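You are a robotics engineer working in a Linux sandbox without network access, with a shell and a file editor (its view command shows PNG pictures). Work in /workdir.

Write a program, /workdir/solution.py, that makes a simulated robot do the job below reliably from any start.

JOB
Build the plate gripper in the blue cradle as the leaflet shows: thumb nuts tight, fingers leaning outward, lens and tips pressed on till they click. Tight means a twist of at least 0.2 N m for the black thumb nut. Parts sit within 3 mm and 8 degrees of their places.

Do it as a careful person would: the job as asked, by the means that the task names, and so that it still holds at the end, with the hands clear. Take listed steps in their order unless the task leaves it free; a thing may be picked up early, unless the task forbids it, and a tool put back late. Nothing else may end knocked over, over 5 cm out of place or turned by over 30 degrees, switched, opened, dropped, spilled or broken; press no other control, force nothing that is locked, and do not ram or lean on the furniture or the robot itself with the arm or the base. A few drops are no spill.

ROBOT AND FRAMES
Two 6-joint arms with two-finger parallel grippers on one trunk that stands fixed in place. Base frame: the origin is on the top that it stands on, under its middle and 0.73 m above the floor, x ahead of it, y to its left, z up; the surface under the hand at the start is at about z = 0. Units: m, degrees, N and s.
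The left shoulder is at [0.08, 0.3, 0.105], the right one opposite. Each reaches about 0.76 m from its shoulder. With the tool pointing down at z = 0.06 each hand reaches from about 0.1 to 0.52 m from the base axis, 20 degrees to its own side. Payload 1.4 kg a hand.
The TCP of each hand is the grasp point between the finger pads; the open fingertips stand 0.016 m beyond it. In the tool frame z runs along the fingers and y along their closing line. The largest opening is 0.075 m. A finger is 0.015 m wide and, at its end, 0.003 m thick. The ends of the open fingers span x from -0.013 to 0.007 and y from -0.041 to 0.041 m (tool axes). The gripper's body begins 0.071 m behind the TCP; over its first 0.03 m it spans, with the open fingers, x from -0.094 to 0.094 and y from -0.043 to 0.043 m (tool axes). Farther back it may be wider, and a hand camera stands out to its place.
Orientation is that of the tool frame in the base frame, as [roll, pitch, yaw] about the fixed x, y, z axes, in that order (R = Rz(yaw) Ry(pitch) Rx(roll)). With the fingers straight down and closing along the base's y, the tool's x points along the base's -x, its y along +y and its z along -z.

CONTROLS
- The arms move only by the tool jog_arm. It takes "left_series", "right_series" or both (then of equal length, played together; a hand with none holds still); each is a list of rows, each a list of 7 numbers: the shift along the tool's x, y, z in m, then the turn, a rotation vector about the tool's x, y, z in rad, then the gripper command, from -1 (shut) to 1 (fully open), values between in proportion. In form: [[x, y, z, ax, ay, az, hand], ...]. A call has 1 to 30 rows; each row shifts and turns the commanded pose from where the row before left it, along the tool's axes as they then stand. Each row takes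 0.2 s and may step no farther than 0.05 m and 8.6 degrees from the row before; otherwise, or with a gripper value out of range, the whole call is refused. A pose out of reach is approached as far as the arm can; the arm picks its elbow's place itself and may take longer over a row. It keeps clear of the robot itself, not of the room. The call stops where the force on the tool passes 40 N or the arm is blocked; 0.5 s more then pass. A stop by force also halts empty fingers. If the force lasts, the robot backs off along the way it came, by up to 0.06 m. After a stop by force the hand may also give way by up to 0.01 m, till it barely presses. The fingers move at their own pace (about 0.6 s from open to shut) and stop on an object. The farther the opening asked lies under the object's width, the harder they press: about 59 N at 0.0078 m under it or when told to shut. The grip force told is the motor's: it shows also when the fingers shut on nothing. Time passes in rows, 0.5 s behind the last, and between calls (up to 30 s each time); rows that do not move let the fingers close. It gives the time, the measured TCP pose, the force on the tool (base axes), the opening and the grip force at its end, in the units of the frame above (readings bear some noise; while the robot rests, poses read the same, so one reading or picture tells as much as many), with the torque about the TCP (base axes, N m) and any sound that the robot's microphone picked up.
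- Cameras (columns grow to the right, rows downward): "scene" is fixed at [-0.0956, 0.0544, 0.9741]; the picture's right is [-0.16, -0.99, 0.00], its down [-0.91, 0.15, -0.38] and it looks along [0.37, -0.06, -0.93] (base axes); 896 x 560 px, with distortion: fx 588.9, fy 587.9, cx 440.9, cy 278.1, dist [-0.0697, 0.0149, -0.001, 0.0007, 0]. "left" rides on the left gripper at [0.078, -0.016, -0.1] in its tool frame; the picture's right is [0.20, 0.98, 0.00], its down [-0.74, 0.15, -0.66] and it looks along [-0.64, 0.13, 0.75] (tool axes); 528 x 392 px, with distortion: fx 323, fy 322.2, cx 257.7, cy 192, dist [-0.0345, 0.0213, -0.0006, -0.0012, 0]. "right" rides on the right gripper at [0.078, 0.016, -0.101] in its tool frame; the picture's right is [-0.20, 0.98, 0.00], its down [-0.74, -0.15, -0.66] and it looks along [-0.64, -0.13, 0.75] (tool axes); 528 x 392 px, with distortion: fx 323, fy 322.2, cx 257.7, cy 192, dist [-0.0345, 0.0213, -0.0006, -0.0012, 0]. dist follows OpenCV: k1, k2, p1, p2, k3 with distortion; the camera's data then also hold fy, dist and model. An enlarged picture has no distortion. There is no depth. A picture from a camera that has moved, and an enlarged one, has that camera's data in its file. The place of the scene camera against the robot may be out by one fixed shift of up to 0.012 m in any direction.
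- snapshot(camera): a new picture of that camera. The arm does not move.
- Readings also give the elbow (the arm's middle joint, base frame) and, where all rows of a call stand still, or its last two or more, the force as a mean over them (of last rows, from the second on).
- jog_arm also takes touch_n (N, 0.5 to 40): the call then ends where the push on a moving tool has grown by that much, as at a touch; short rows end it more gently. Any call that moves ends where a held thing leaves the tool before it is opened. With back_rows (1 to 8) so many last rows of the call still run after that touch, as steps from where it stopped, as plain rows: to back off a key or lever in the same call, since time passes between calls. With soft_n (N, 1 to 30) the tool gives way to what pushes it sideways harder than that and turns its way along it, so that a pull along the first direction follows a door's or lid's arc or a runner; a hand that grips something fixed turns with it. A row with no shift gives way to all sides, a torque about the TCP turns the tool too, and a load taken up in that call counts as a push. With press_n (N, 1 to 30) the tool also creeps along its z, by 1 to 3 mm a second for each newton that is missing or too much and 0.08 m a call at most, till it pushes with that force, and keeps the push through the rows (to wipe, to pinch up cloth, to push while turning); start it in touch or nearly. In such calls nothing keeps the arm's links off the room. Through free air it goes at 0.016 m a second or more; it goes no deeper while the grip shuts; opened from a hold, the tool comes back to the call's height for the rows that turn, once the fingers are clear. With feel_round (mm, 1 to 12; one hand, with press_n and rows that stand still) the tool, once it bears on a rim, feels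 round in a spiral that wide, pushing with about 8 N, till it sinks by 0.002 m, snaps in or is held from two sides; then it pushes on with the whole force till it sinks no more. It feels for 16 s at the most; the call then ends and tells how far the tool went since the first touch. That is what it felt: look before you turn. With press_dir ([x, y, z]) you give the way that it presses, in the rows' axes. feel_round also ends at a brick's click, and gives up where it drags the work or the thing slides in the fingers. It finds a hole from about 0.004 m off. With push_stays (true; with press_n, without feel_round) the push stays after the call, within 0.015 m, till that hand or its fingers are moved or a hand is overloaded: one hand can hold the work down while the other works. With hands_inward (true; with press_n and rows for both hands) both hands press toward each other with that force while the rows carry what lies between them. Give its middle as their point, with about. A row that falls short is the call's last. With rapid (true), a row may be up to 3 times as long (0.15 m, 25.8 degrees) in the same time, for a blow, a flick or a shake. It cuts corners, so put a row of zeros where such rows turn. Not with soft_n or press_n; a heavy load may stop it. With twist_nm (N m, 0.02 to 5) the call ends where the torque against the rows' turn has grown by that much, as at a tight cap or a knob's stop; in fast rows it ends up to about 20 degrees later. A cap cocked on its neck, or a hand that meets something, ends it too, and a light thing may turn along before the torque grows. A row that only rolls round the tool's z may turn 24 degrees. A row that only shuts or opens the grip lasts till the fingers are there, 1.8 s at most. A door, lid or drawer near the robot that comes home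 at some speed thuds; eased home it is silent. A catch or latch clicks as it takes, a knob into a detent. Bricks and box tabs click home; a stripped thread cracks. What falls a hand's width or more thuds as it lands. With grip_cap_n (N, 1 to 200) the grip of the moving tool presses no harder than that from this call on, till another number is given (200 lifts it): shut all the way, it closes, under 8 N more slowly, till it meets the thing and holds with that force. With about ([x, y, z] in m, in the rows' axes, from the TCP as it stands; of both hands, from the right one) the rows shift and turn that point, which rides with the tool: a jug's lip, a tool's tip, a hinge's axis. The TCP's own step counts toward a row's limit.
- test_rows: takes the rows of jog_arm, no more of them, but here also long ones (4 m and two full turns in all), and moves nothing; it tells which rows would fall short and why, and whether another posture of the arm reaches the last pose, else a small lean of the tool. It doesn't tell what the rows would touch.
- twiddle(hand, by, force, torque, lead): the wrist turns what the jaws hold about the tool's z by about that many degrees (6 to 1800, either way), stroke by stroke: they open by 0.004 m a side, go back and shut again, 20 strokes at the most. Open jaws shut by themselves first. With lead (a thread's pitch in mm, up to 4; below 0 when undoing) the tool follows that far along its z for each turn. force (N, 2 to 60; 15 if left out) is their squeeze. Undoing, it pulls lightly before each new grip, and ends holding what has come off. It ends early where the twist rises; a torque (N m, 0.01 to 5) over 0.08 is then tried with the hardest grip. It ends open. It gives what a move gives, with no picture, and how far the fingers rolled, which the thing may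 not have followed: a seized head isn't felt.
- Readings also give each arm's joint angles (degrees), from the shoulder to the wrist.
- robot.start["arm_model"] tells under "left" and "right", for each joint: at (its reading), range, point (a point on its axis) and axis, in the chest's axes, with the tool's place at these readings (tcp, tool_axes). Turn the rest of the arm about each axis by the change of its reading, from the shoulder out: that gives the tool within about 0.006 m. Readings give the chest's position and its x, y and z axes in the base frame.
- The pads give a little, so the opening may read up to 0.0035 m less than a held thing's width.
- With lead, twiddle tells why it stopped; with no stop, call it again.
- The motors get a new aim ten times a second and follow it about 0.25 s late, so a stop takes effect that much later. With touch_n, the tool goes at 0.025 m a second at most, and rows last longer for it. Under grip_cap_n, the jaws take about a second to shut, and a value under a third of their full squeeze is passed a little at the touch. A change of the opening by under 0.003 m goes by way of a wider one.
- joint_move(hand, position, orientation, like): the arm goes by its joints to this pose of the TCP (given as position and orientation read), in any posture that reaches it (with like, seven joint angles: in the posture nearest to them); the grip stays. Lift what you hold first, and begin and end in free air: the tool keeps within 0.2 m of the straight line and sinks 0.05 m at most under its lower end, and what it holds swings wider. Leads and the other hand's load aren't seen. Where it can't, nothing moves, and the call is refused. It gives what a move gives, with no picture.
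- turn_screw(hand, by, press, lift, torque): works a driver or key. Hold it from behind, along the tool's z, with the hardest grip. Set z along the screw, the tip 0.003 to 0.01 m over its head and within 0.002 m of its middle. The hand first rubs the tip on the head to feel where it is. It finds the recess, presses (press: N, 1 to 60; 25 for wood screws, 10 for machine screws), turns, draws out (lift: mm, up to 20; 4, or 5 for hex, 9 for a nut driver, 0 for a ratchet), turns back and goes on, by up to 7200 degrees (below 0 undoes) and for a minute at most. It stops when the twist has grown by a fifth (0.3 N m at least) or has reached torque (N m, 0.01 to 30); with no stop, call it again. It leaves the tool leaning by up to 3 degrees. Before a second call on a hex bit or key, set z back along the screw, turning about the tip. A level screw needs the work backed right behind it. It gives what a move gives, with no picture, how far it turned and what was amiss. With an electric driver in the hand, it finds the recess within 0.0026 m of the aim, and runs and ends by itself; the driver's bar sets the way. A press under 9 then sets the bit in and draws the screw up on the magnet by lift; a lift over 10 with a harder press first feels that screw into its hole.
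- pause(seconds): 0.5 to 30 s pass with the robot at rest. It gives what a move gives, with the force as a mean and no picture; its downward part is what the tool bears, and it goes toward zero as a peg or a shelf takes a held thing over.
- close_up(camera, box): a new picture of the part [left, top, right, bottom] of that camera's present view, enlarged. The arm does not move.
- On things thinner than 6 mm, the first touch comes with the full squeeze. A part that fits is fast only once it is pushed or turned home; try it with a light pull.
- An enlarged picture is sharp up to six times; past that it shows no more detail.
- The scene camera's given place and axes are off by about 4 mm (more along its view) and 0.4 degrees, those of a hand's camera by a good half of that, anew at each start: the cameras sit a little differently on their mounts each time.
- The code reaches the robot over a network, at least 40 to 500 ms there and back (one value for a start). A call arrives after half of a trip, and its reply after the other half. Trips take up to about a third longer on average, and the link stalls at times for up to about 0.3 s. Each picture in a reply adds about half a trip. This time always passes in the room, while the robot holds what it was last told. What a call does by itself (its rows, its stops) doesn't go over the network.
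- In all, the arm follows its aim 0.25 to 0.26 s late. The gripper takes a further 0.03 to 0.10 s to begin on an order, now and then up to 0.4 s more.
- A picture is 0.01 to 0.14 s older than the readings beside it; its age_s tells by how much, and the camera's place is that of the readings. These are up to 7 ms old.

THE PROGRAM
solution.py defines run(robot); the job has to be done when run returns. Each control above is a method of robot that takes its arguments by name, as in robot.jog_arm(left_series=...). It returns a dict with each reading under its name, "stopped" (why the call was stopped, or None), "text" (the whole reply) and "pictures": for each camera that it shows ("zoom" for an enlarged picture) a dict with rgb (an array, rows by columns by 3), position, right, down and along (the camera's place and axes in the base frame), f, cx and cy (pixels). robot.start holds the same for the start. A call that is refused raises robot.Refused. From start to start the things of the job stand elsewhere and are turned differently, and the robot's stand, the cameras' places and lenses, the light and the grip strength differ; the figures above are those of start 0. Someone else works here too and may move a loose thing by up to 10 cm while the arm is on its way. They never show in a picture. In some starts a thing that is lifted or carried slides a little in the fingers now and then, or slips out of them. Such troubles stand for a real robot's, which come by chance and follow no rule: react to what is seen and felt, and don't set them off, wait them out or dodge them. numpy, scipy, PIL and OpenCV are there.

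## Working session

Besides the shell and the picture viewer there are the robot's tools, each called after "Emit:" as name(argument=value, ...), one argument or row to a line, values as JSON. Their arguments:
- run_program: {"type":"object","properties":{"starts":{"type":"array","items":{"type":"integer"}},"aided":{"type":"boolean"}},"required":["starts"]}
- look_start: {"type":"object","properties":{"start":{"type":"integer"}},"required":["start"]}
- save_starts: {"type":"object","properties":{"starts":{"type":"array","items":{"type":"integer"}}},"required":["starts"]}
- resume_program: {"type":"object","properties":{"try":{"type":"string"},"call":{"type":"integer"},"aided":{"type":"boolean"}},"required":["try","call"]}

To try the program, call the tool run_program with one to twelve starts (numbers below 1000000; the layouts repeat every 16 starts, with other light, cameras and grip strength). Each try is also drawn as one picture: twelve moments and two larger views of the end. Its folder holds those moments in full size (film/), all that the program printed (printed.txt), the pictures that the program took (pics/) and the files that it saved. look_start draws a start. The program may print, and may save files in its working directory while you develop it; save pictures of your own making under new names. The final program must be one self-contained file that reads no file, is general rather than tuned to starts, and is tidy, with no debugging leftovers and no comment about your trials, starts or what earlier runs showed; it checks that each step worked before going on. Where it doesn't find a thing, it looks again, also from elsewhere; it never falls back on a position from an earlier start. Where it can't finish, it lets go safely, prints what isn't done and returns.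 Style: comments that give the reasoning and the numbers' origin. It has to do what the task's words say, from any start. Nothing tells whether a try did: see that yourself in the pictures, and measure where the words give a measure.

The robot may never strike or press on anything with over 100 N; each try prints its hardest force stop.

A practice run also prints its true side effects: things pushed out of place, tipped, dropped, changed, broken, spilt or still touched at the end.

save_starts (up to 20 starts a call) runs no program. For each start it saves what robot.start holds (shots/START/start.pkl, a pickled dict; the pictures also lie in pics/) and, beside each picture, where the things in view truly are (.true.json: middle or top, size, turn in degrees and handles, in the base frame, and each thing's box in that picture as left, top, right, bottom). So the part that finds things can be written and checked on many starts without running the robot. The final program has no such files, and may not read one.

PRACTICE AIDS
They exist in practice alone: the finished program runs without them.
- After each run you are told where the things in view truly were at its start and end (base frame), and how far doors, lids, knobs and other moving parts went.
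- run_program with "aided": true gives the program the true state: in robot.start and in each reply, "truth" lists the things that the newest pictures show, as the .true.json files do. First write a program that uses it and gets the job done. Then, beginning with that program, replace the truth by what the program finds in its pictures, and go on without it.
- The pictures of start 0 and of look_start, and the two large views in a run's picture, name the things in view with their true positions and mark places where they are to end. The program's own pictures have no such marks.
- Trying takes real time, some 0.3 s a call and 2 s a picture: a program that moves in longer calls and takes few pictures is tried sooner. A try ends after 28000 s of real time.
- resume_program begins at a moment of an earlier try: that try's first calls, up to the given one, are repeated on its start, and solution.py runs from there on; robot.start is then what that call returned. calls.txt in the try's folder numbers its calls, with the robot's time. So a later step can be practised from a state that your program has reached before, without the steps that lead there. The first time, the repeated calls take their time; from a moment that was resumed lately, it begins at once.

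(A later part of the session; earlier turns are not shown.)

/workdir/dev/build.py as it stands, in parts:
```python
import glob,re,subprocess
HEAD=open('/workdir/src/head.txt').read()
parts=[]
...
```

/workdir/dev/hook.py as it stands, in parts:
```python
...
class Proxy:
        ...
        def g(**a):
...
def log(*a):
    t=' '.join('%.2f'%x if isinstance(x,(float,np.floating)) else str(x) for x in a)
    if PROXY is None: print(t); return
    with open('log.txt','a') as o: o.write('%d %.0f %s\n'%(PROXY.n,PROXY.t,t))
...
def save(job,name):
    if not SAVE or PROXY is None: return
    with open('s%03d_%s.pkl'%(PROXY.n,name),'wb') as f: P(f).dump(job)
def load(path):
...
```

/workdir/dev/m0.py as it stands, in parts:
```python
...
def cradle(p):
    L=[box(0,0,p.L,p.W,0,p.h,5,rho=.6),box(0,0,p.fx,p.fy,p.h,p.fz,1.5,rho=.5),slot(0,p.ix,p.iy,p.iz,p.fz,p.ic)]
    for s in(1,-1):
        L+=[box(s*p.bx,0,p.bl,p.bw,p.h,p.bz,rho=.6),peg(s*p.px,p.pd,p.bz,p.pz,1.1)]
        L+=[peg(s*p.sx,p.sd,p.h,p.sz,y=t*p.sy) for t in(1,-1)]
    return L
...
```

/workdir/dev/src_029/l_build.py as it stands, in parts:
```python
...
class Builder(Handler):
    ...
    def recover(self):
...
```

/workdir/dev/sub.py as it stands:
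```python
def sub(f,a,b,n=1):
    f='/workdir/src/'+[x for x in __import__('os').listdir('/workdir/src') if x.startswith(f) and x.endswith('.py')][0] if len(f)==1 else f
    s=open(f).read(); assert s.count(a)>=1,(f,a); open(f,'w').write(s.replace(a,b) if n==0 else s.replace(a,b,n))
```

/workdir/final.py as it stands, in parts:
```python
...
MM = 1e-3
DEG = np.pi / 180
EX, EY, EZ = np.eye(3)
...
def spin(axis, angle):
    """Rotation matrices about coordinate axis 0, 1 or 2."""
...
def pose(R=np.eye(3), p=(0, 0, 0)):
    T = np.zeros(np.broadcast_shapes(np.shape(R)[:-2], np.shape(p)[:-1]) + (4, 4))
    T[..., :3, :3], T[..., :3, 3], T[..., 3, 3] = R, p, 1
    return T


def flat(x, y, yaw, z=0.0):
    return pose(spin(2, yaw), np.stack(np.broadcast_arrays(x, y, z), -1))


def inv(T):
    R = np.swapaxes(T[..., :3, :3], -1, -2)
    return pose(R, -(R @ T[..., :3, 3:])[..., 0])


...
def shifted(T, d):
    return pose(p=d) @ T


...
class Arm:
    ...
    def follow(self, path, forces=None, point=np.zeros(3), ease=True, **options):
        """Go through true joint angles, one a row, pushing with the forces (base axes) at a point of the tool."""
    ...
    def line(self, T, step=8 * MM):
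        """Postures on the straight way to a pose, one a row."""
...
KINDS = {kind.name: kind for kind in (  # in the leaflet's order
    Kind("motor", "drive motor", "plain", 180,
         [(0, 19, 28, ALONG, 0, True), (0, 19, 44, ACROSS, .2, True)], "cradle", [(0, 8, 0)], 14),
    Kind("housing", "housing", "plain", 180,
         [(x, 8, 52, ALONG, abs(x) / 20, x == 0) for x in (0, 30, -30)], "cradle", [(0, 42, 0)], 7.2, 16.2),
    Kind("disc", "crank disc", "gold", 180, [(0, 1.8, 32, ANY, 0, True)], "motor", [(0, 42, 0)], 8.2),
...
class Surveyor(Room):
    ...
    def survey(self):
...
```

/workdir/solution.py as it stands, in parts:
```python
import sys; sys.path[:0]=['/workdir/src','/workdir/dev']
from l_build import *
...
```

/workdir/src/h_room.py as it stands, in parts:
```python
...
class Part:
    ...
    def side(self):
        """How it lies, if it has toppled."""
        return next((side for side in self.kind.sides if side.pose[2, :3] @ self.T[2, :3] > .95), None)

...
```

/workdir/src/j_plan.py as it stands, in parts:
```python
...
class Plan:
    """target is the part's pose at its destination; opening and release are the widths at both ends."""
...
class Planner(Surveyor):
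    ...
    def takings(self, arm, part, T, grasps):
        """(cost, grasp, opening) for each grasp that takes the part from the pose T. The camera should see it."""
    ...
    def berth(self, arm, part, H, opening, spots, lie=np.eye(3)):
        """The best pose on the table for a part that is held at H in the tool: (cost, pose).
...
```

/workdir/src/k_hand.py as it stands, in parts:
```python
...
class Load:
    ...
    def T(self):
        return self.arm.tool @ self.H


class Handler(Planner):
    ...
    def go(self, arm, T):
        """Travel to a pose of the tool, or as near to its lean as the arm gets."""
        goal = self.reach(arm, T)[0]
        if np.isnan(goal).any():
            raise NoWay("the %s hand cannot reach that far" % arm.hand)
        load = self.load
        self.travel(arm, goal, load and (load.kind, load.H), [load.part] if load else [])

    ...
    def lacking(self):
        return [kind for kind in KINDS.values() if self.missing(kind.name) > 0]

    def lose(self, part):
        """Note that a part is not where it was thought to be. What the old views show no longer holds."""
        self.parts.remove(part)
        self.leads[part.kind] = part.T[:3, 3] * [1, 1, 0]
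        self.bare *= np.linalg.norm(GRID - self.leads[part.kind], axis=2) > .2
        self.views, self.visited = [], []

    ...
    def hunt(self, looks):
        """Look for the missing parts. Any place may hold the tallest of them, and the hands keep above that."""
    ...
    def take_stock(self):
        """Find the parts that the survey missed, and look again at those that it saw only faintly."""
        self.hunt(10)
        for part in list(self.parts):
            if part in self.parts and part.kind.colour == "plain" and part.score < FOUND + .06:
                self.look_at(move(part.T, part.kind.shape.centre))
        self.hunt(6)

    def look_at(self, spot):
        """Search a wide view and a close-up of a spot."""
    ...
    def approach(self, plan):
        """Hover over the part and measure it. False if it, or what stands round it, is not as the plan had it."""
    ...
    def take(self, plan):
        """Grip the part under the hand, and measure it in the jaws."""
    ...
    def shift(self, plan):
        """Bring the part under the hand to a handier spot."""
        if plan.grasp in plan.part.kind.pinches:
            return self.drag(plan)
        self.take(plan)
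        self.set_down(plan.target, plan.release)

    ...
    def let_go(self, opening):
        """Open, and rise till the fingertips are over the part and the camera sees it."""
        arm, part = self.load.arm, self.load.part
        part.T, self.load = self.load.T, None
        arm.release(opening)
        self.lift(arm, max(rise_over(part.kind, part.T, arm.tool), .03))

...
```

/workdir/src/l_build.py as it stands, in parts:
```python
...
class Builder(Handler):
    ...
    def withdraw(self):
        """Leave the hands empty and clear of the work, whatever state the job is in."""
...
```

```bash
cd /workdir/dev; python - <<'E'
from sub import sub
sub('g','''           "finger": [(0, 79, 7.5, 33, 13.9), (180, 115.5, 13, 47, 13.9), (90, 98, 0, 11, 24), (270, 98, 0, 11, 24)],
           "tip": [(0, 90, 0, 11, 17)]}''','''           "finger": [(0, 79, 7.5, 33, 13.9), (90, 98, 14, 59, 7.9), (180, 115.5, 14, 59, 7.9), (270, 98, 14, 59, 7.9)],
           "tip": [(0, 90, 0, 11, 17)]}''')
sub('j','''for tilt in (0, 55 * DEG))''','''for tilt in (0, 50 * DEG))''')
sub('j','''(part.side.pose[:3, :3], near):''','''(part.side.pose[:3, :3], far):''')
sub('j','''or else for laying it where the arms are nimbler."""''','''or else for laying it down more handily."""''')
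E
cat > top.py <<'E'
import sys; sys.path[:0]=['/workdir/src','/workdir/dev']
from l_build import *
import hook,time,traceback
def topple(job,part,az):
    plan,direct=job.plan(part,job.cradle@flat(0,0,0,.1))
    plan=min((Plan(c+g.cost,a,part,g,o,part.T,o) for a in job.arms for c,g,o in job.takings(a,part,part.resting,part.kind.grasps)),key=lambda p:p.cost)
    if not job.approach(plan): return False
    job.take(plan); load=job.load; arm=load.arm
    spots=list(job.spots(part,0))
    for lean in (48,44,40,36):
        lie=spin(1,lean*DEG)@spin(2,-az*DEG)
        cost,target=job.berth(arm,part,load.H,plan.opening+.02,spots,lie)
        if cost<np.inf and target[2,2]<np.cos((lean-4)*DEG): break
    log('topple',cost,target[:3,2:].T)
    job.go(arm,shifted(target,.03*EZ)@inv(load.H)); arm.follow(arm.line(shifted(target,.012*EZ)@inv(load.H),3*MM))
    job.let_go(min(plan.opening+.02,.075)); job.lose(part); return True
def run(robot):
    r=hook.Proxy(robot)
    job=Builder(r); job.survey(); job.take_stock(); hook.save(job,'survey')
    rng=np.random.default_rng(int(abs(job.cradle[0,3])*1e7)%1000)
    near=lambda p:min(np.linalg.norm(p.T[:3,3]-a.base) for a in job.arms)
    for name in ('finger','tip',rng.choice(['nut','lens','finger'])):
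        kind=KINDS[name]
        try:
            for _ in range(3):
                job.hunt(4); part=min((p for p in job.parts if p.kind is kind and not p.side),key=lambda p:abs(near(p)-.3))
                az=rng.choice([0,0,90,180,270])
                if topple(job,part,az): break
            print(name,az,end=': ')
            for i in range(6):
                try:
                    job.hunt(6); hook.save(job,'found')
                    if job.lacking(): print('lost',end=' '); break
                    lying=[p for p in job.parts if p.side and p.kind is kind]
                    if not lying: print('up',end=' '); break
                    part=lying[0]; t=time.process_time()
                    plan,direct=job.plan(part,None)
                    log('plan',name,plan.arm.hand,plan.grasp.family,kind.sides.index(part.side),plan.cost,near(part),plan.target[2,2],time.process_time()-t); print('s%d t%d z%.2f'%(kind.sides.index(part.side),plan.grasp.family[4],plan.target[2,2]),end=' ')
                    if job.approach(plan):
                        job.shift(plan); job.look_at(part.T[:3,3])
                except Trouble as t:
                    print('T',t,end=' '); log('TROUBLE',t); hook.save(job,'trouble')
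                    if 'neither' in str(t): break
                    job.failures+=[job.trying]*bool(job.trying); job.recover()
            print()
        except Exception: print(traceback.format_exc()[-200:]); log(traceback.format_exc()); break
    job.withdraw()
E
python build.py; python lint.py; cp top.py ../solution.py
```

```text
python3.13: No module named pyflakes
2416 lines; longest 132
unused globals {'run'}
unused attrs {'force'}
unknown attrs {'PRIOR'}
longest 132 lines 2416
unused local ground_map {'n'}
unused local blobs {'n'}
unused local sight_seat {'score'}
```

Emit:
run_program(
  starts=[0,1,2,4,6,7,8,9],
)

```text
start 0: the program ran to its end; ended at 241 s after 88 calls; force stops 0; side effects: none; picture: runs/042_start0/film.png
truly, at the start (base frame, m): drive motor middle [0.193, 0.126, 0.025], turned -164.0 degrees; gripper housing middle [0.323, 0.263, 0.02], turned -22.0 degrees; crank disc middle [0.406, 0.086, 0.008], turned 112.0 degrees; gripper cover middle [0.38, -0.088, 0.014], turned -82.0 degrees; jaw slider middle [0.472, -0.058, 0.017], turned -112.0 degrees; gripper finger middle [0.384, -0.281, 0.032], turned 104.0 degrees; jaw slider middle [0.386, -0.221, 0.017], turned -98.0 degrees; gripper finger middle [0.219, -0.21, 0.032], turned 161.0 degrees; lamp lens middle [0.18, -0.316, 0.009], turned 111.0 degrees; black thumb nut middle [0.322, 0.062, 0.008], turned -141.0 degrees; finger tip middle [0.359, -0.383, 0.009], turned -60.0 degrees; black thumb nut middle [0.441, -0.275, 0.008], turned 70.0 degrees; finger tip middle [0.505, -0.144, 0.009], turned -67.0 degrees; leaflet middle [0.634, -0.12, 0.133], turned -90.0 degrees
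truly, at the end (base frame, m): drive motor middle [0.193, 0.126, 0.025], turned -164.0 degrees; gripper housing middle [0.323, 0.263, 0.02], turned -22.0 degrees; crank disc middle [0.406, 0.086, 0.008], turned 112.0 degrees; gripper cover middle [0.38, -0.088, 0.014], turned -82.0 degrees; jaw slider middle [0.472, -0.058, 0.017], turned -112.0 degrees; gripper finger middle [0.335, -0.3, 0.032], turned 166.0 degrees; jaw slider middle [0.414, -0.209, 0.017], turned -97.0 degrees; gripper finger middle [0.219, -0.21, 0.032], turned 161.0 degrees; lamp lens middle [0.18, -0.316, 0.009], turned 111.0 degrees; black thumb nut middle [0.322, 0.062, 0.008], turned -141.0 degrees; finger tip middle [0.359, -0.383, 0.009], turned -60.0 degrees; black thumb nut middle [0.441, -0.275, 0.008], turned 70.0 degrees; finger tip middle [0.505, -0.144, 0.009], turned -67.0 degrees; standard vial middle [0.285, -0.74, 0.033], turned -90.0 degrees; tool module middle [0.26, -0.821, 0.021], turned -84.0 degrees
 break
       ~~~~~~^^^^^^^^^^^^^
  File "solution.py", line 14, in topple
    log('topple',cost,target[:3,2:].T)
                      ~~~~~~^^^^^^^
TypeError: 'NoneType' object is not subscriptable

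start 1: the program ran to its end; ended at 750 s after 236 calls; force stops 0; side effects: none; picture: runs/042_start1/film.png
truly, at the start (base frame, m): gripper housing middle [0.4, 0.023, 0.02], turned 88.0 degrees; crank disc middle [0.497, 0.185, 0.008], turned 143.0 degrees; gripper cover middle [0.388, -0.178, 0.014], turned 19.0 degrees; jaw slider middle [0.477, -0.346, 0.017], turned -33.0 degrees; gripper finger middle [0.321, -0.412, 0.032], turned 99.0 degrees; jaw slider middle [0.305, 0.13, 0.017], turned 152.0 degrees; gripper finger middle [0.168, -0.127, 0.032], turned -137.0 degrees; lamp lens middle [0.252, -0.213, 0.009], turned -130.0 degrees; black thumb nut middle [0.131, 0.198, 0.008], turned 5.0 degrees; finger tip middle [0.54, -0.33, 0.009], turned -148.0 degrees; black thumb nut middle [0.374, 0.355, 0.008], turned -105.0 degrees; finger tip middle [0.169, -0.229, 0.009], turned -159.0 degrees; leaflet middle [0.634, -0.02, 0.133], turned -90.0 degrees
truly, at the end (base frame, m): drive motor middle [0.164, 0.142, 0.025], turned 8.0 degrees; gripper housing middle [0.4, 0.023, 0.02], turned 88.0 degrees; crank disc middle [0.497, 0.185, 0.008], turned 143.0 degrees; gripper cover middle [0.417, -0.128, 0.014], turned 21.0 degrees; jaw slider middle [0.477, -0.346, 0.017], turned -33.0 degrees; gripper finger middle [0.296, -0.257, 0.008], turned 136.0 degrees; jaw slider middle [0.305, 0.13, 0.017], turned 152.0 degrees; gripper finger middle [0.169, -0.125, 0.032], turned -137.0 degrees; lamp lens middle [0.252, -0.213, 0.009], turned -130.0 degrees; finger tip middle [0.54, -0.33, 0.009], turned -148.0 degrees; black thumb nut middle [0.374, 0.355, 0.008], turned -105.0 degrees; finger tip middle [0.218, -0.018, 0.009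], turned -27.0 degrees; standard vial middle [0.285, -0.64, 0.033], turned -90.0 degrees; tool module middle [0.26, -0.721, 0.021], turned -84.0 degrees; vial module middle [0.357, -0.723, 0.021], turned -93.0 degrees
finger 0: s2 t4 z-0.35 T the jaws closed to 13 mm on the finger s2 t32 z-0.35 s2 t-4 z-0.35 s0 t36 z1.00 up 
tip 180: s0 t8 z-0.09 s0 t48 z0.98 s0 t-20 z0.94 up 
finger 180: s2 t4 z-0.35 T the jaws closed to 13 mm on the finger s2 t44 z0.98 T the jaws closed to 13 mm on the finger s2 t44 z0.98 T the jaws closed to 13 mm on the finger s2 t48 z0.98 s2 t40 z0.97 T the jaws closed to 13 mm on the finger s2 t40 z0.97

start 2: the program ran to its end; ended at 509 s after 156 calls; force stops 0; side effects: none; picture: runs/042_start2/film.png
truly, at the start (base frame, m): drive motor middle [0.35, 0.172, 0.025], turned -131.0 degrees; gripper housing middle [0.408, -0.06, 0.02], turned 98.0 degrees; crank disc middle [0.178, 0.299, 0.008], turned -153.0 degrees; gripper cover middle [0.171, -0.222, 0.014], turned -92.0 degrees; jaw slider middle [0.485, 0.218, 0.017], turned 148.0 degrees; gripper finger middle [0.306, -0.233, 0.032], turned 8.0 degrees; jaw slider middle [0.179, -0.065, 0.017], turned -59.0 degrees; gripper finger middle [0.404, -0.258, 0.032], turned 127.0 degrees; lamp lens middle [0.414, -0.333, 0.009], turned 53.0 degrees; black thumb nut middle [0.488, 0.083, 0.008], turned -117.0 degrees; finger tip middle [0.47, -0.214, 0.009], turned 108.0 degrees; black thumb nut middle [0.181, 0.028, 0.008], turned -28.0 degrees; finger tip middle [0.232, -0.125, 0.009], turned 113.0 degrees; leaflet middle [0.634, -0.02, 0.133], turned -90.0 degrees
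truly, at the end (base frame, m): drive motor middle [0.35, 0.172, 0.025], turned -131.0 degrees; gripper housing middle [0.408, -0.06, 0.02], turned 98.0 degrees; crank disc middle [0.178, 0.299, 0.008], turned -153.0 degrees; gripper cover middle [0.171, -0.222, 0.014], turned -92.0 degrees; jaw slider middle [0.541, 0.249, 0.017], turned 141.0 degrees; gripper finger middle [0.138, -0.342, 0.014], turned 49.0 degrees; jaw slider middle [0.179, -0.065, 0.017], turned -59.0 degrees; gripper finger middle [0.404, -0.258, 0.032], turned 127.0 degrees; lamp lens middle [0.414, -0.333, 0.009], turned 53.0 degrees; black thumb nut middle [0.488, 0.083, 0.008], turned -117.0 degrees; finger tip middle [0.47, -0.214, 0.009], turned 108.0 degrees; black thumb nut middle [0.181, 0.028, 0.008], turned -28.0 degrees; finger tip middle [0.258, -0.181, 0.009], turned 112.0 degrees; level probe middle [0.405, -0.64, 0.03], turned -90.0 degrees; tool module middle [0.26, -0.721, 0.021], turned -84.0 degrees; solvent bottle middle [0.445, -0.64, 0.036], turned -90.0 degrees
finger 0: s0 t-16 z1.00 lost 
 break
       ~~~~~~^^^^^^^^^^^^^
  File "solution.py", line 14, in topple
    log('topple',cost,target[:3,2:].T)
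                      ~~~~~~^^^^^^^
TypeError: 'NoneType' object is not subscriptable

start 4: the program ran to its end; ended at 298 s after 109 calls; force stops 0; side effects: none; picture: runs/042_start4/film.png
truly, at the start (base frame, m): drive motor middle [0.213, 0.162, 0.025], turned -176.0 degrees; gripper housing middle [0.184, 0.077, 0.02], turned -167.0 degrees; crank disc middle [0.141, 0.289, 0.008], turned -113.0 degrees; gripper cover middle [0.264, -0.307, 0.014], turned 147.0 degrees; jaw slider middle [0.358, -0.061, 0.017], turned 152.0 degrees; gripper finger middle [0.274, -0.125, 0.032], turned 43.0 degrees; jaw slider middle [0.333, 0.099, 0.017], turned -115.0 degrees; gripper finger middle [0.104, -0.159, 0.032], turned 176.0 degrees; black thumb nut middle [0.282, 0.183, 0.008], turned 17.0 degrees; finger tip middle [0.414, -0.347, 0.009], turned 68.0 degrees; black thumb nut middle [-0.004, 0.167, 0.008], turned -159.0 degrees; finger tip middle [0.023, -0.121, 0.009], turned -161.0 degrees; leaflet middle [0.525, -0.06, 0.133], turned -92.0 degrees; solvent bottle middle [0.345, -0.69, 0.036], turned -90.0 degrees; level probe middle [0.305, -0.69, 0.03], turned -90.0 degrees; teach pin middle [0.265, -0.69, 0.03], turned -90.0 degrees
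truly, at the end (base frame, m): drive motor middle [0.213, 0.162, 0.025], turned -176.0 degrees; gripper housing middle [0.184, 0.077, 0.02], turned -167.0 degrees; crank disc middle [0.141, 0.289, 0.008], turned -113.0 degrees; gripper cover middle [0.264, -0.307, 0.014], turned 147.0 degrees; jaw slider middle [0.358, -0.061, 0.017], turned 152.0 degrees; gripper finger middle [0.301, -0.099, 0.032], turned 45.0 degrees; jaw slider middle [0.333, 0.099, 0.017], turned -115.0 degrees; gripper finger middle [0.104, -0.159, 0.032], turned 176.0 degrees; black thumb nut middle [0.282, 0.183, 0.008], turned 17.0 degrees; finger tip middle [0.414, -0.347, 0.009], turned 68.0 degrees; black thumb nut middle [-0.004, 0.167, 0.008], turned -159.0 degrees; finger tip middle [0.023, -0.121, 0.009], turned -161.0 degrees; standard vial middle [0.185, -0.69, 0.033], turned -90.0 degrees; standard vial middle [0.225, -0.69, 0.033], turned -90.0 degrees; teach pin middle [0.265, -0.69, 0.03], turned -90.0 degrees; level probe middle [0.305, -0.69, 0.03], turned -90.0 degrees
 break
       ~~~~~~^^^^^^^^^^^^^
  File "solution.py", line 14, in topple
    log('topple',cost,target[:3,2:].T)
                      ~~~~~~^^^^^^^
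TypeError: 'NoneType' object is not subscriptable

start 6: the program ran to its end; ended at 268 s after 102 calls; force stops 0; side effects: none; picture: runs/042_start6/film.png
truly, at the start (base frame, m): drive motor middle [0.491, 0.243, 0.025], turned 58.0 degrees; gripper housing middle [0.256, 0.177, 0.02], turned -16.0 degrees; crank disc middle [0.414, 0.189, 0.008], turned -44.0 degrees; gripper cover middle [0.245, -0.207, 0.014], turned -18.0 degrees; jaw slider middle [0.44, -0.369, 0.017], turned -74.0 degrees; gripper finger middle [0.252, -0.331, 0.032], turned 88.0 degrees; gripper finger middle [0.593, -0.292, 0.032], turned 32.0 degrees; lamp lens middle [0.5, 0.077, 0.009], turned 111.0 degrees; black thumb nut middle [0.37, 0.084, 0.008], turned 26.0 degrees; finger tip middle [0.397, -0.169, 0.009], turned -177.0 degrees; black thumb nut middle [0.396, 0.038, 0.008], turned -88.0 degrees; finger tip middle [0.498, -0.222, 0.009], turned -17.0 degrees; level probe middle [0.405, -0.64, 0.03], turned -90.0 degrees; leaflet middle [0.634, -0.02, 0.133], turned -90.0 degrees; teach pin middle [0.365, -0.64, 0.03], turned -90.0 degrees; solvent bottle middle [0.445, -0.64, 0.036], turned -90.0 degrees
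truly, at the end (base frame, m): drive motor middle [0.491, 0.243, 0.025], turned 58.0 degrees; gripper housing middle [0.256, 0.177, 0.02], turned -16.0 degrees; crank disc middle [0.414, 0.189, 0.008], turned -44.0 degrees; gripper cover middle [0.245, -0.207, 0.014], turned -18.0 degrees; jaw slider middle [0.44, -0.369, 0.017], turned -74.0 degrees; gripper finger middle [0.324, -0.222, 0.012], turned -114.0 degrees; gripper finger middle [0.593, -0.292, 0.032], turned 32.0 degrees; lamp lens middle [0.5, 0.077, 0.009], turned 111.0 degrees; finger tip middle [0.38, -0.139, 0.009], turned -171.0 degrees; finger tip middle [0.498, -0.222, 0.009], turned -17.0 degrees; standard vial middle [0.285, -0.64, 0.033], turned -90.0 degrees; standard vial middle [0.325, -0.64, 0.033], turned -90.0 degrees; teach pin middle [0.365, -0.64, 0.03], turned -90.0 degrees; level probe middle [0.405, -0.64, 0.03], turned -90.0 degrees; tool module middle [0.26, -0.721, 0.021], turned -84.0 degrees; solvent bottle middle [0.445, -0.64, 0.036], turned -90.0 degrees
finger 180: T neither hand can take the toppled finger 
 break
       ~~~~~~^^^^^^^^^^^^^
  File "solution.py", line 14, in topple
    log('topple',cost,target[:3,2:].T)
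                      ~~~~~~^^^^^^^
TypeError: 'NoneType' object is not subscriptable

start 7: the program ran to its end; ended at 376 s after 138 calls; force stops 0; side effects: none; picture: runs/042_start7/film.png
truly, at the start (base frame, m): drive motor middle [0.508, 0.236, 0.025], turned 105.0 degrees; gripper housing middle [0.351, 0.157, 0.02], turned -4.0 degrees; gripper cover middle [0.153, -0.067, 0.014], turned 79.0 degrees; jaw slider middle [0.463, -0.089, 0.017], turned 53.0 degrees; gripper finger middle [0.334, -0.269, 0.032], turned -74.0 degrees; jaw slider middle [0.212, 0.224, 0.017], turned 166.0 degrees; gripper finger middle [0.405, -0.387, 0.032], turned 112.0 degrees; lamp lens middle [0.483, 0.145, 0.009], turned 3.0 degrees; black thumb nut middle [0.185, 0.066, 0.008], turned -31.0 degrees; black thumb nut middle [0.458, 0.063, 0.008], turned -11.0 degrees; finger tip middle [0.318, -0.329, 0.009], turned -95.0 degrees; level probe middle [0.405, -0.64, 0.03], turned -90.0 degrees; teach pin middle [0.365, -0.64, 0.03], turned -90.0 degrees; leaflet middle [0.634, -0.02, 0.133], turned -90.0 degrees; solvent bottle middle [0.445, -0.64, 0.036], turned -90.0 degrees; standard vial middle [0.325, -0.64, 0.033], turned -90.0 degrees
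truly, at the end (base frame, m): drive motor middle [0.508, 0.236, 0.025], turned 105.0 degrees; gripper housing middle [0.351, 0.157, 0.02], turned -4.0 degrees; gripper cover middle [0.153, -0.067, 0.014], turned 79.0 degrees; jaw slider middle [0.463, -0.089, 0.017], turned 53.0 degrees; gripper finger middle [0.499, 0.102, 0.032], turned 45.0 degrees; jaw slider middle [0.212, 0.224, 0.017], turned 166.0 degrees; gripper finger middle [0.405, -0.387, 0.032], turned 112.0 degrees; lamp lens middle [0.377, -0.02, 0.009], turned 9.0 degrees; black thumb nut middle [0.185, 0.066, 0.008], turned -31.0 degrees; black thumb nut middle [0.458, 0.063, 0.008], turned -11.0 degrees; finger tip middle [0.259, -0.22, 0.009], turned -73.0 degrees; standard vial middle [0.285, -0.64, 0.033], turned -90.0 degrees; standard vial middle [0.325, -0.64, 0.033], turned -90.0 degrees; teach pin middle [0.365, -0.64, 0.03], turned -90.0 degrees; level probe middle [0.405, -0.64, 0.03], turned -90.0 degrees; tool module middle [0.26, -0.721, 0.021], turned -84.0 degrees
finger 0: s0 t-16 z1.00 up 
tip 0: up 
 break
       ~~~~~~^^^^^^^^^^^^^
  File "solution.py", line 14, in topple
    log('topple',cost,target[:3,2:].T)
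                      ~~~~~~^^^^^^^
TypeError: 'NoneType' object is not subscriptable

start 8: the program ran to its end; ended at 208 s after 77 calls; force stops 0; side effects: none; picture: runs/042_start8/film.png
truly, at the start (base frame, m): drive motor middle [0.184, 0.113, 0.025], turned 161.0 degrees; gripper housing middle [0.263, 0.011, 0.02], turned 47.0 degrees; crank disc middle [0.33, -0.264, 0.008], turned -165.0 degrees; gripper cover middle [0.338, -0.433, 0.014], turned -166.0 degrees; jaw slider middle [0.623, -0.432, 0.017], turned 56.0 degrees; gripper finger middle [0.498, -0.141, 0.032], turned -10.0 degrees; jaw slider middle [0.542, -0.257, 0.017], turned -132.0 degrees; gripper finger middle [0.507, -0.392, 0.032], turned 161.0 degrees; lamp lens middle [0.368, 0.091, 0.009], turned -21.0 degrees; black thumb nut middle [0.405, -0.034, 0.008], turned -36.0 degrees; finger tip middle [0.454, 0.024, 0.009], turned -71.0 degrees; black thumb nut middle [0.234, -0.143, 0.008], turned -3.0 degrees; finger tip middle [0.508, -0.006, 0.009], turned 171.0 degrees; leaflet middle [0.604, 0.08, 0.133], turned -45.0 degrees
truly, at the end (base frame, m): drive motor middle [0.184, 0.113, 0.025], turned 161.0 degrees; gripper housing middle [0.263, 0.011, 0.02], turned 47.0 degrees; crank disc middle [0.33, -0.264, 0.008], turned -165.0 degrees; gripper cover middle [0.338, -0.433, 0.014], turned -166.0 degrees; jaw slider middle [0.623, -0.432, 0.017], turned 56.0 degrees; gripper finger middle [0.498, -0.141, 0.032], turned -10.0 degrees; jaw slider middle [0.542, -0.257, 0.017], turned -132.0 degrees; gripper finger middle [0.498, -0.303, 0.014], turned 88.0 degrees; lamp lens middle [0.368, 0.091, 0.009], turned -21.0 degrees; black thumb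 nut middle [0.405, -0.034, 0.008], turned -36.0 degrees; finger tip middle [0.454, 0.024, 0.009], turned -71.0 degrees; black thumb nut middle [0.234, -0.143, 0.008], turned -3.0 degrees; finger tip middle [0.508, -0.006, 0.009], turned 171.0 degrees
^^^^^^^^^^^
  File "/workdir/src/e_arm.py", line 153, in play
    raise stopped
e_arm.Trouble: stopped in row 12 (right hand): the held thing left the tool; the commanded pose is now the measured one

start 9: the program ran to its end; ended at 232 s after 92 calls; force stops 0; side effects: none; picture: runs/042_start9/film.png
truly, at the start (base frame, m): drive motor middle [0.4, 0.142, 0.025], turned -19.0 degrees; gripper housing middle [0.248, 0.123, 0.02], turned -149.0 degrees; crank disc middle [0.453, 0.216, 0.008], turned -108.0 degrees; gripper cover middle [0.135, -0.088, 0.014], turned -71.0 degrees; jaw slider middle [0.394, -0.076, 0.017], turned 96.0 degrees; gripper finger middle [0.385, -0.398, 0.032], turned -135.0 degrees; jaw slider middle [0.408, -0.153, 0.017], turned 127.0 degrees; gripper finger middle [0.478, -0.118, 0.032], turned 41.0 degrees; lamp lens middle [0.358, -0.217, 0.009], turned -63.0 degrees; black thumb nut middle [0.232, 0.273, 0.008], turned -142.0 degrees; black thumb nut middle [0.283, 0.334, 0.008], turned -56.0 degrees; finger tip middle [0.37, -0.311, 0.009], turned 46.0 degrees; level probe middle [0.405, -0.64, 0.03], turned -90.0 degrees; teach pin middle [0.365, -0.64, 0.03], turned -90.0 degrees; leaflet middle [0.634, -0.02, 0.133], turned -90.0 degrees; solvent bottle middle [0.445, -0.64, 0.036], turned -90.0 degrees
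truly, at the end (base frame, m): drive motor middle [0.4, 0.142, 0.025], turned -19.0 degrees; gripper housing middle [0.248, 0.123, 0.02], turned -149.0 degrees; crank disc middle [0.453, 0.216, 0.008], turned -108.0 degrees; gripper cover middle [0.135, -0.088, 0.014], turned -71.0 degrees; jaw slider middle [0.394, -0.076, 0.017], turned 96.0 degrees; gripper finger middle [0.336, -0.377, 0.032], turned 165.0 degrees; jaw slider middle [0.408, -0.153, 0.017], turned 127.0 degrees; gripper finger middle [0.478, -0.118, 0.032], turned 41.0 degrees; lamp lens middle [0.358, -0.217, 0.009], turned -63.0 degrees; black thumb nut middle [0.232, 0.273, 0.008], turned -142.0 degrees; finger tip middle [0.393, 0.051, 0.009], turned -144.0 degrees; black thumb nut middle [0.283, 0.334, 0.008], turned -56.0 degrees; finger tip middle [0.37, -0.311, 0.009], turned 46.0 degrees; standard vial middle [0.285, -0.64, 0.033], turned -90.0 degrees; standard vial middle [0.325, -0.64, 0.033], turned -90.0 degrees; teach pin middle [0.365, -0.64, 0.03], turned -90.0 degrees
 break
       ~~~~~~^^^^^^^^^^^^^
  File "solution.py", line 14, in topple
    log('topple',cost,target[:3,2:].T)
                      ~~~~~~^^^^^^^
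TypeError: 'NoneType' object is not subscriptable
```

```bash
cd /workdir/runs; for s in 2 1 6; do echo "== $s"; awk '$1>=62' 042_start$s/log.txt | grep -v "trim\|NEWKEYS" | cut -c1-125 | head -75; done
```

```text
== 2
62 158 hunt ['disc', 'finger'] [0.18 0.3  0.01]
66 198 hunt ['finger'] [ 0.39 -0.25  0.03]
71 216 locate finger [ 0.54  0.24  0.28  0.24 -0.54  0.16] 0.59
72 222 at grasp [ 0.4   0.29  0.18 -0.02  0.03  0.09] [-0.1  0.1  0.4]
73 223 gripped 23.70 24.00 56.40
74 223 in hand [ 0.98 -1.14 -0.93 -0.76 -0.08 -0.49] 0.53
74 223 topple 0.85 [[ 0.49 -0.49  0.72]
 [ 0.26 -0.26  0.01]]
78 237 hunt ['finger'] [ 0.26 -0.26  0.  ]
80 241 plan finger right (0, np.float64(5.320191428234059), 13.9, 0, -16, 0) 0 0.94 0.21 1.00 6.71
83 253 locate finger [ 0.14  0.05  0.71  0.38  0.14 -0.02] 0.69
85 259 at grasp [ 0.49 -0.42  0.03 -0.16 -0.18  0.02] [-1.2  0.2  0.9]
86 260 gripped 12.90 13.90 55.70
87 260 in hand [-0.96  0.01  0.16 -0.36  0.46 -0.16] 0.67
91 276 load [ 0.26 -0.09  0.13 -0.13  0.4   0.92] 0.65 0.67
94 284 hunt [] [0.5  0.14 0.  ]
97 294 gone finger [0.5  0.14 0.  ] 0.06 0.56
98 294 hunt ['finger'] [0.5  0.14 0.  ]
101 307 hunt ['finger'] [0.6  0.2  0.03]
105 330 hunt ['finger'] [0.54 0.26 0.03]
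107 344 gone slider [ 0.48  0.22 -0.  ] 0.01 0.00
108 344 hunt ['finger'] [0.5  0.14 0.  ]
111 352 hunt ['finger'] [0.47 0.05 0.  ]
114 362 hunt ['finger'] [0.43 0.01 0.03]
117 374 hunt ['finger'] [0.61 0.22 0.  ]
120 385 hunt ['finger'] [ 0.33 -0.18  0.  ]
124 403 hunt ['finger'] [0.68 0.21 0.  ]
128 422 hunt ['finger'] [ 0.25 -0.35  0.  ]
135 453 locate tip [-0.5  -0.1   0.51 -0.03  0.02  0.  ] 0.75
139 465 at grasp [ 0.64  0.11  0.55  0.06 -0.45 -0.07] [ 1.  -0.6 -1.1]
140 466 gripped 15.90 17.00 55.70
141 466 in hand [ 1.01 -0.04  1.25  0.    0.71  0.08] 0.64
141 466 Traceback (most recent call last):
  File "solution.py", line 28, in run
    if topple(job,part,az): break
       ~~~~~~^^^^^^^^^^^^^
  File "solution.py", line 14, in topple
    log('topple',cost,target[:3,2:].T)
                      ~~~~~~^^^^^^^
TypeError: 'NoneType' object is not subscriptable
143 477 load [ 0.01 -0.01 -0.07  0.01  0.06  0.01] 0.56 0.64
143 477 put back 0.26 [[ 0.06  0.06  1.  ]
 [ 0.26 -0.18  0.  ]]
145 483   lowering 24.83 24.42 [ 0.2  0.7 -0.4]
146 484   lowering 20.83 21.45 [ 0.6  1.2 -0.4]
147 486   lowering 16.83 19.11 [ 0.3  0.9 -0.8]
148 488   lowering 12.83 12.43 [-0.6 -1.1 -1.2]
149 490   lowering 8.83 9.55 [ 0.4 -0.1 -0.1]
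150 492   lowering 4.83 4.57 [-0.7 -0.3 -0.3]
151 494   lowering 0.83 1.81 [ 0.6 -0.9  0. ]
152 496   lowering -3.17 -0.22 [-0.1 -0.3  3.2]
153 498   lowering -7.17 -0.31 [-0.3  0.1  6.8]
== 1
62 155 hunt ['nut'] [0.13 0.14 0.01]
64 189 hunt [] [ 0.32 -0.41  0.03]
70 211 locate finger [ 0.08 -0.09  0.27 -0.09  0.15  0.3 ] 0.55
72 218 at grasp [-0.1   1.25 -0.7  -0.01  0.23  0.16] [-0.6  0.3 -0.7]
73 219 gripped 23.20 24.00 55.80
74 219 in hand [-0.25  0.1  -0.2  -1.13  0.68  0.36] 0.57
74 219 topple 0.73 [[-0.44 -0.    0.9 ]
 [ 0.38 -0.3   0.  ]]
78 236 hunt ['finger'] [ 0.38 -0.3   0.  ]
80 241 plan finger right (0, 1.5, 7.9, 0, 4, 180) 2 0.50 0.28 -0.35 1.04
83 251 locate finger [-0.7   0.52  0.91  1.   -0.16 -0.44] 0.43
86 259 at grasp [ 0.11  0.65 -0.89 -0.21  0.33 -0.02] [0.3 0.5 0.3]
87 261 gripped 12.70 7.90 56.20
87 261 TROUBLE the jaws closed to 13 mm on the finger
89 265 plan finger right (0, 1.5, 7.9, 0, 32, 180) 2 1.62 0.28 -0.35 1.23
91 269 gone tip [ 0.53 -0.33 -0.  ] 0.23 0.16
92 269 locate finger [-39.2    2.65  -2.96  -0.8    3.18 179.1 ] 0.45
92 269 plan finger right (0, 1.5, 7.9, 0, -4, 0) 2 1.95 0.24 -0.35 8.25
94 284 gone finger [ 0.32 -0.3   0.02] 0.25 0.75
94 284 plan finger right (0, np.float64(5.320191428234059), 13.9, 0, 36, 180) 0 1.93 0.28 1.00 5.55
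97 297 locate finger [-2.45  1.09  1.58  0.51  0.36  0.3 ] 0.59
98 302 at grasp [-0.54  0.11  0.27 -0.09  0.33 -0.06] [ 1.2 -0.4 -1.1]
99 303 gripped 13.00 13.90 56.30
100 303 in hand [-0.43  0.3  -0.43 -0.24  0.16 -0.01] 0.62
104 316 load [ 0.44 -0.13 -0.32 -0.09 -0.39  0.1 ] 0.52 0.62
107 324 hunt [] [ 0.22 -0.1   0.  ]
113 341 locate tip [-0.07  0.06 -0.02 -0.28  0.41 -0.  ] 0.72
117 351 at grasp [ 1.02  0.18  0.26 -0.19 -0.13  0.2 ] [-0.4 -1.2 -0.1]
118 352 gripped 15.80 17.00 55.60
119 352 in hand [-0.48  0.08  0.04 -0.23  0.61  0.42] 0.64
119 352 topple 0.24 [[-0.19 -0.72  0.67]
 [ 0.18  0.06  0.01]]
124 371 hunt ['tip'] [0.18 0.06 0.  ]
128 387 plan tip right (0, np.float64(3.0273084757191597), 17, 0, 8, 0) 0 2.06 0.45 -0.09 16.60
133 420 locate tip [ 10.38  -2.31  -1.2    0.06   0.14 -10.21] 0.28
133 420 hunt ['tip'] [ 0.53 -0.33  0.  ]
135 425 plan tip right (0, np.float64(3.0273084757191597), 17, 0, 48, 0) 0 2.20 0.28 0.98 20.58
139 457 locate tip [-0.23 -0.16  0.44  0.69 -0.24  0.36] 0.67
139 457 plan tip left (0, np.float64(3.0273084757191597), 17, 0, -20, 0) 0 2.23 0.28 0.94 21.10
145 499 locate tip [ 0.05 -0.2   0.11  0.16 -0.05  0.55] 0.68
148 507 at grasp [-0.37  0.17 -0.16 -0.09  0.03 -0.02] [ 0.7 -0.4  0.1]
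149 508 gripped 16.20 17.00 56.20
150 508 in hand [ 0.15 -1.34  1.34 -0.66  0.23  0.29] 0.54
153 518 load [-0.01  0.   -0.   -0.28 -0.16 -0.01] 0.52 0.54
156 526 hunt [] [ 0.22 -0.02  0.  ]
163 549 locate finger [-0.28  0.43 -0.23  0.06  0.17 -0.18] 0.66
167 560 at grasp [ 0.7   0.92 -0.63 -0.37  0.31 -0.14] [-0.7 -0.2 -0.4]
168 561 gripped 23.20 24.00 56.30
169 561 in hand [-0.8   0.88 -0.28  0.83  1.27 -0.38] 0.62
169 561 topple 0.94 [[-0.49  0.49  0.72]
 [ 0.34 -0.3   0.01]]
173 577 hunt ['finger'] [ 0.34 -0.3   0.  ]
175 581 plan finger right (0, 1.5, 7.9, 0, 4, 180) 2 0.71 0.23 -0.35 2.81
177 596 gone cover [ 0.39 -0.18 -0.  ] 0.07 0.02
178 596 locate finger [ 0.46 -0.33 -0.39  0.06 -0.03  0.26] 0.60
181 606 at grasp [-0.24 -0.79  0.23 -0.67 -0.18 -0.42] [ 0.  -0.3 -0.4]
182 607 gripped 13.20 7.90 56.00
182 607 TROUBLE the jaws closed to 13 mm on the finger
184 612 hunt ['cover'] [ 0.39 -0.18 -0.  ]
186 617 plan finger left (0, 1.5, 7.9, 0, 44, 180) 2 5.21 0.24 0.98 3.67
191 639 locate finger [-0.93  0.45  0.3   0.06  0.47 -0.13] 0.55
196 651 at grasp [-0.46  0.69  0.25 -0.5  -0.24 -0.42] [0.1 0.2 0.4]
197 652 gripped 12.80 7.90 56.40
197 652 TROUBLE the jaws closed to 13 mm on the finger
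200 660 plan finger left (0, 1.5, 7.9, 0, 44, 180) 2 7.77 0.24 0.98 3.88
203 666 locate finger [ 0.23 -0.11  0.04 -0.13  0.35 -0.07] 0.58
206 675 at grasp [-0.71  1.06 -0.15 -0.32  0.05 -0.2 ] [-0.4  1.8  0.4]
207 676 gripped 12.80 7.90 56.50
207 676 TROUBLE the jaws closed to 13 mm on the finger
210 684 plan finger left (0, 1.5, 7.9, 0, 48, 180) 2 10.20 0.24 0.98 4.18
214 693 locate finger [-0.04  0.02 -0.05  0.22  0.5  -0.05] 0.55
214 693 plan finger left (0, 1.5, 7.9, 0, 40, 180) 2 12.64 0.24 0.97 2.64
217 700 locate finger [ 0.16 -0.1  -0.04 -0.15  0.31 -0.13] 0.58
224 715 at grasp [-0.76 -0.19 -0.55 -0.22 -0.19 -0.12] [-0.2  1.3  0.5]
225 716 gripped 12.80 7.90 56.50
== 6
67 185 locate finger [ 0.13  0.04  1.07 -0.45  0.3   0.61] 0.61
71 194 at grasp [-0.95  0.54 -0.17  0.27  0.74  0.34] [ 1.   0.5 -0.2]
72 195 gripped 23.50 24.00 59.40
73 195 in hand [ 0.23 -0.1   0.09 -0.77  0.84  0.17] 0.56
73 195 topple 0.91 [[-0.18 -0.67  0.72]
 [ 0.34 -0.18  0.01]]
77 209 hunt ['finger'] [ 0.34 -0.18  0.  ]
80 213 TROUBLE neither hand can take the toppled finger
83 225 locate tip [-0.17  0.09  0.2   0.08 -0.36 -0.  ] 0.70
86 232 at grasp [ 0.82  0.07  0.66  0.06 -0.38 -0.03] [ 0.1  0.6 -0.4]
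87 233 gripped 16.00 17.00 59.90
88 233 in hand [-0.36  0.43 -0.17 -0.17  0.71 -1.01] 0.71
88 233 Traceback (most recent call last):
  File "solution.py", line 28, in run
    if topple(job,part,az): break
       ~~~~~~^^^^^^^^^^^^^
  File "solution.py", line 14, in topple
    log('topple',cost,target[:3,2:].T)
                      ~~~~~~^^^^^^^
TypeError: 'NoneType' object is not subscriptable
90 242 load [ 0.    0.01 -0.04 -0.06 -0.01  0.1 ] 0.64 0.71
90 242 put back 0.10 [[ 0.    0.    1.  ]
 [ 0.38 -0.14 -0.  ]]
92 246   lowering 22.27 21.63 [ 0.  -0.6 -0.4]
93 248   lowering 18.27 16.97 [ 0.4  0.8 -1. ]
94 249   lowering 14.27 14.24 [-0.2 -0.3 -0.7]
95 251   lowering 10.27 10.79 [-1.5 -1.1 -0.4]
96 252   lowering 6.27 4.68 [ 0.   0.6 -0.2]
97 254   lowering 2.27 3.32 [0.7 0.1 0.8]
98 256   lowering -1.73 -1.07 [ 0.1  0.3 -0.4]
99 257   lowering -5.73 -1.67 [-0.2 -1.   2.8]
```

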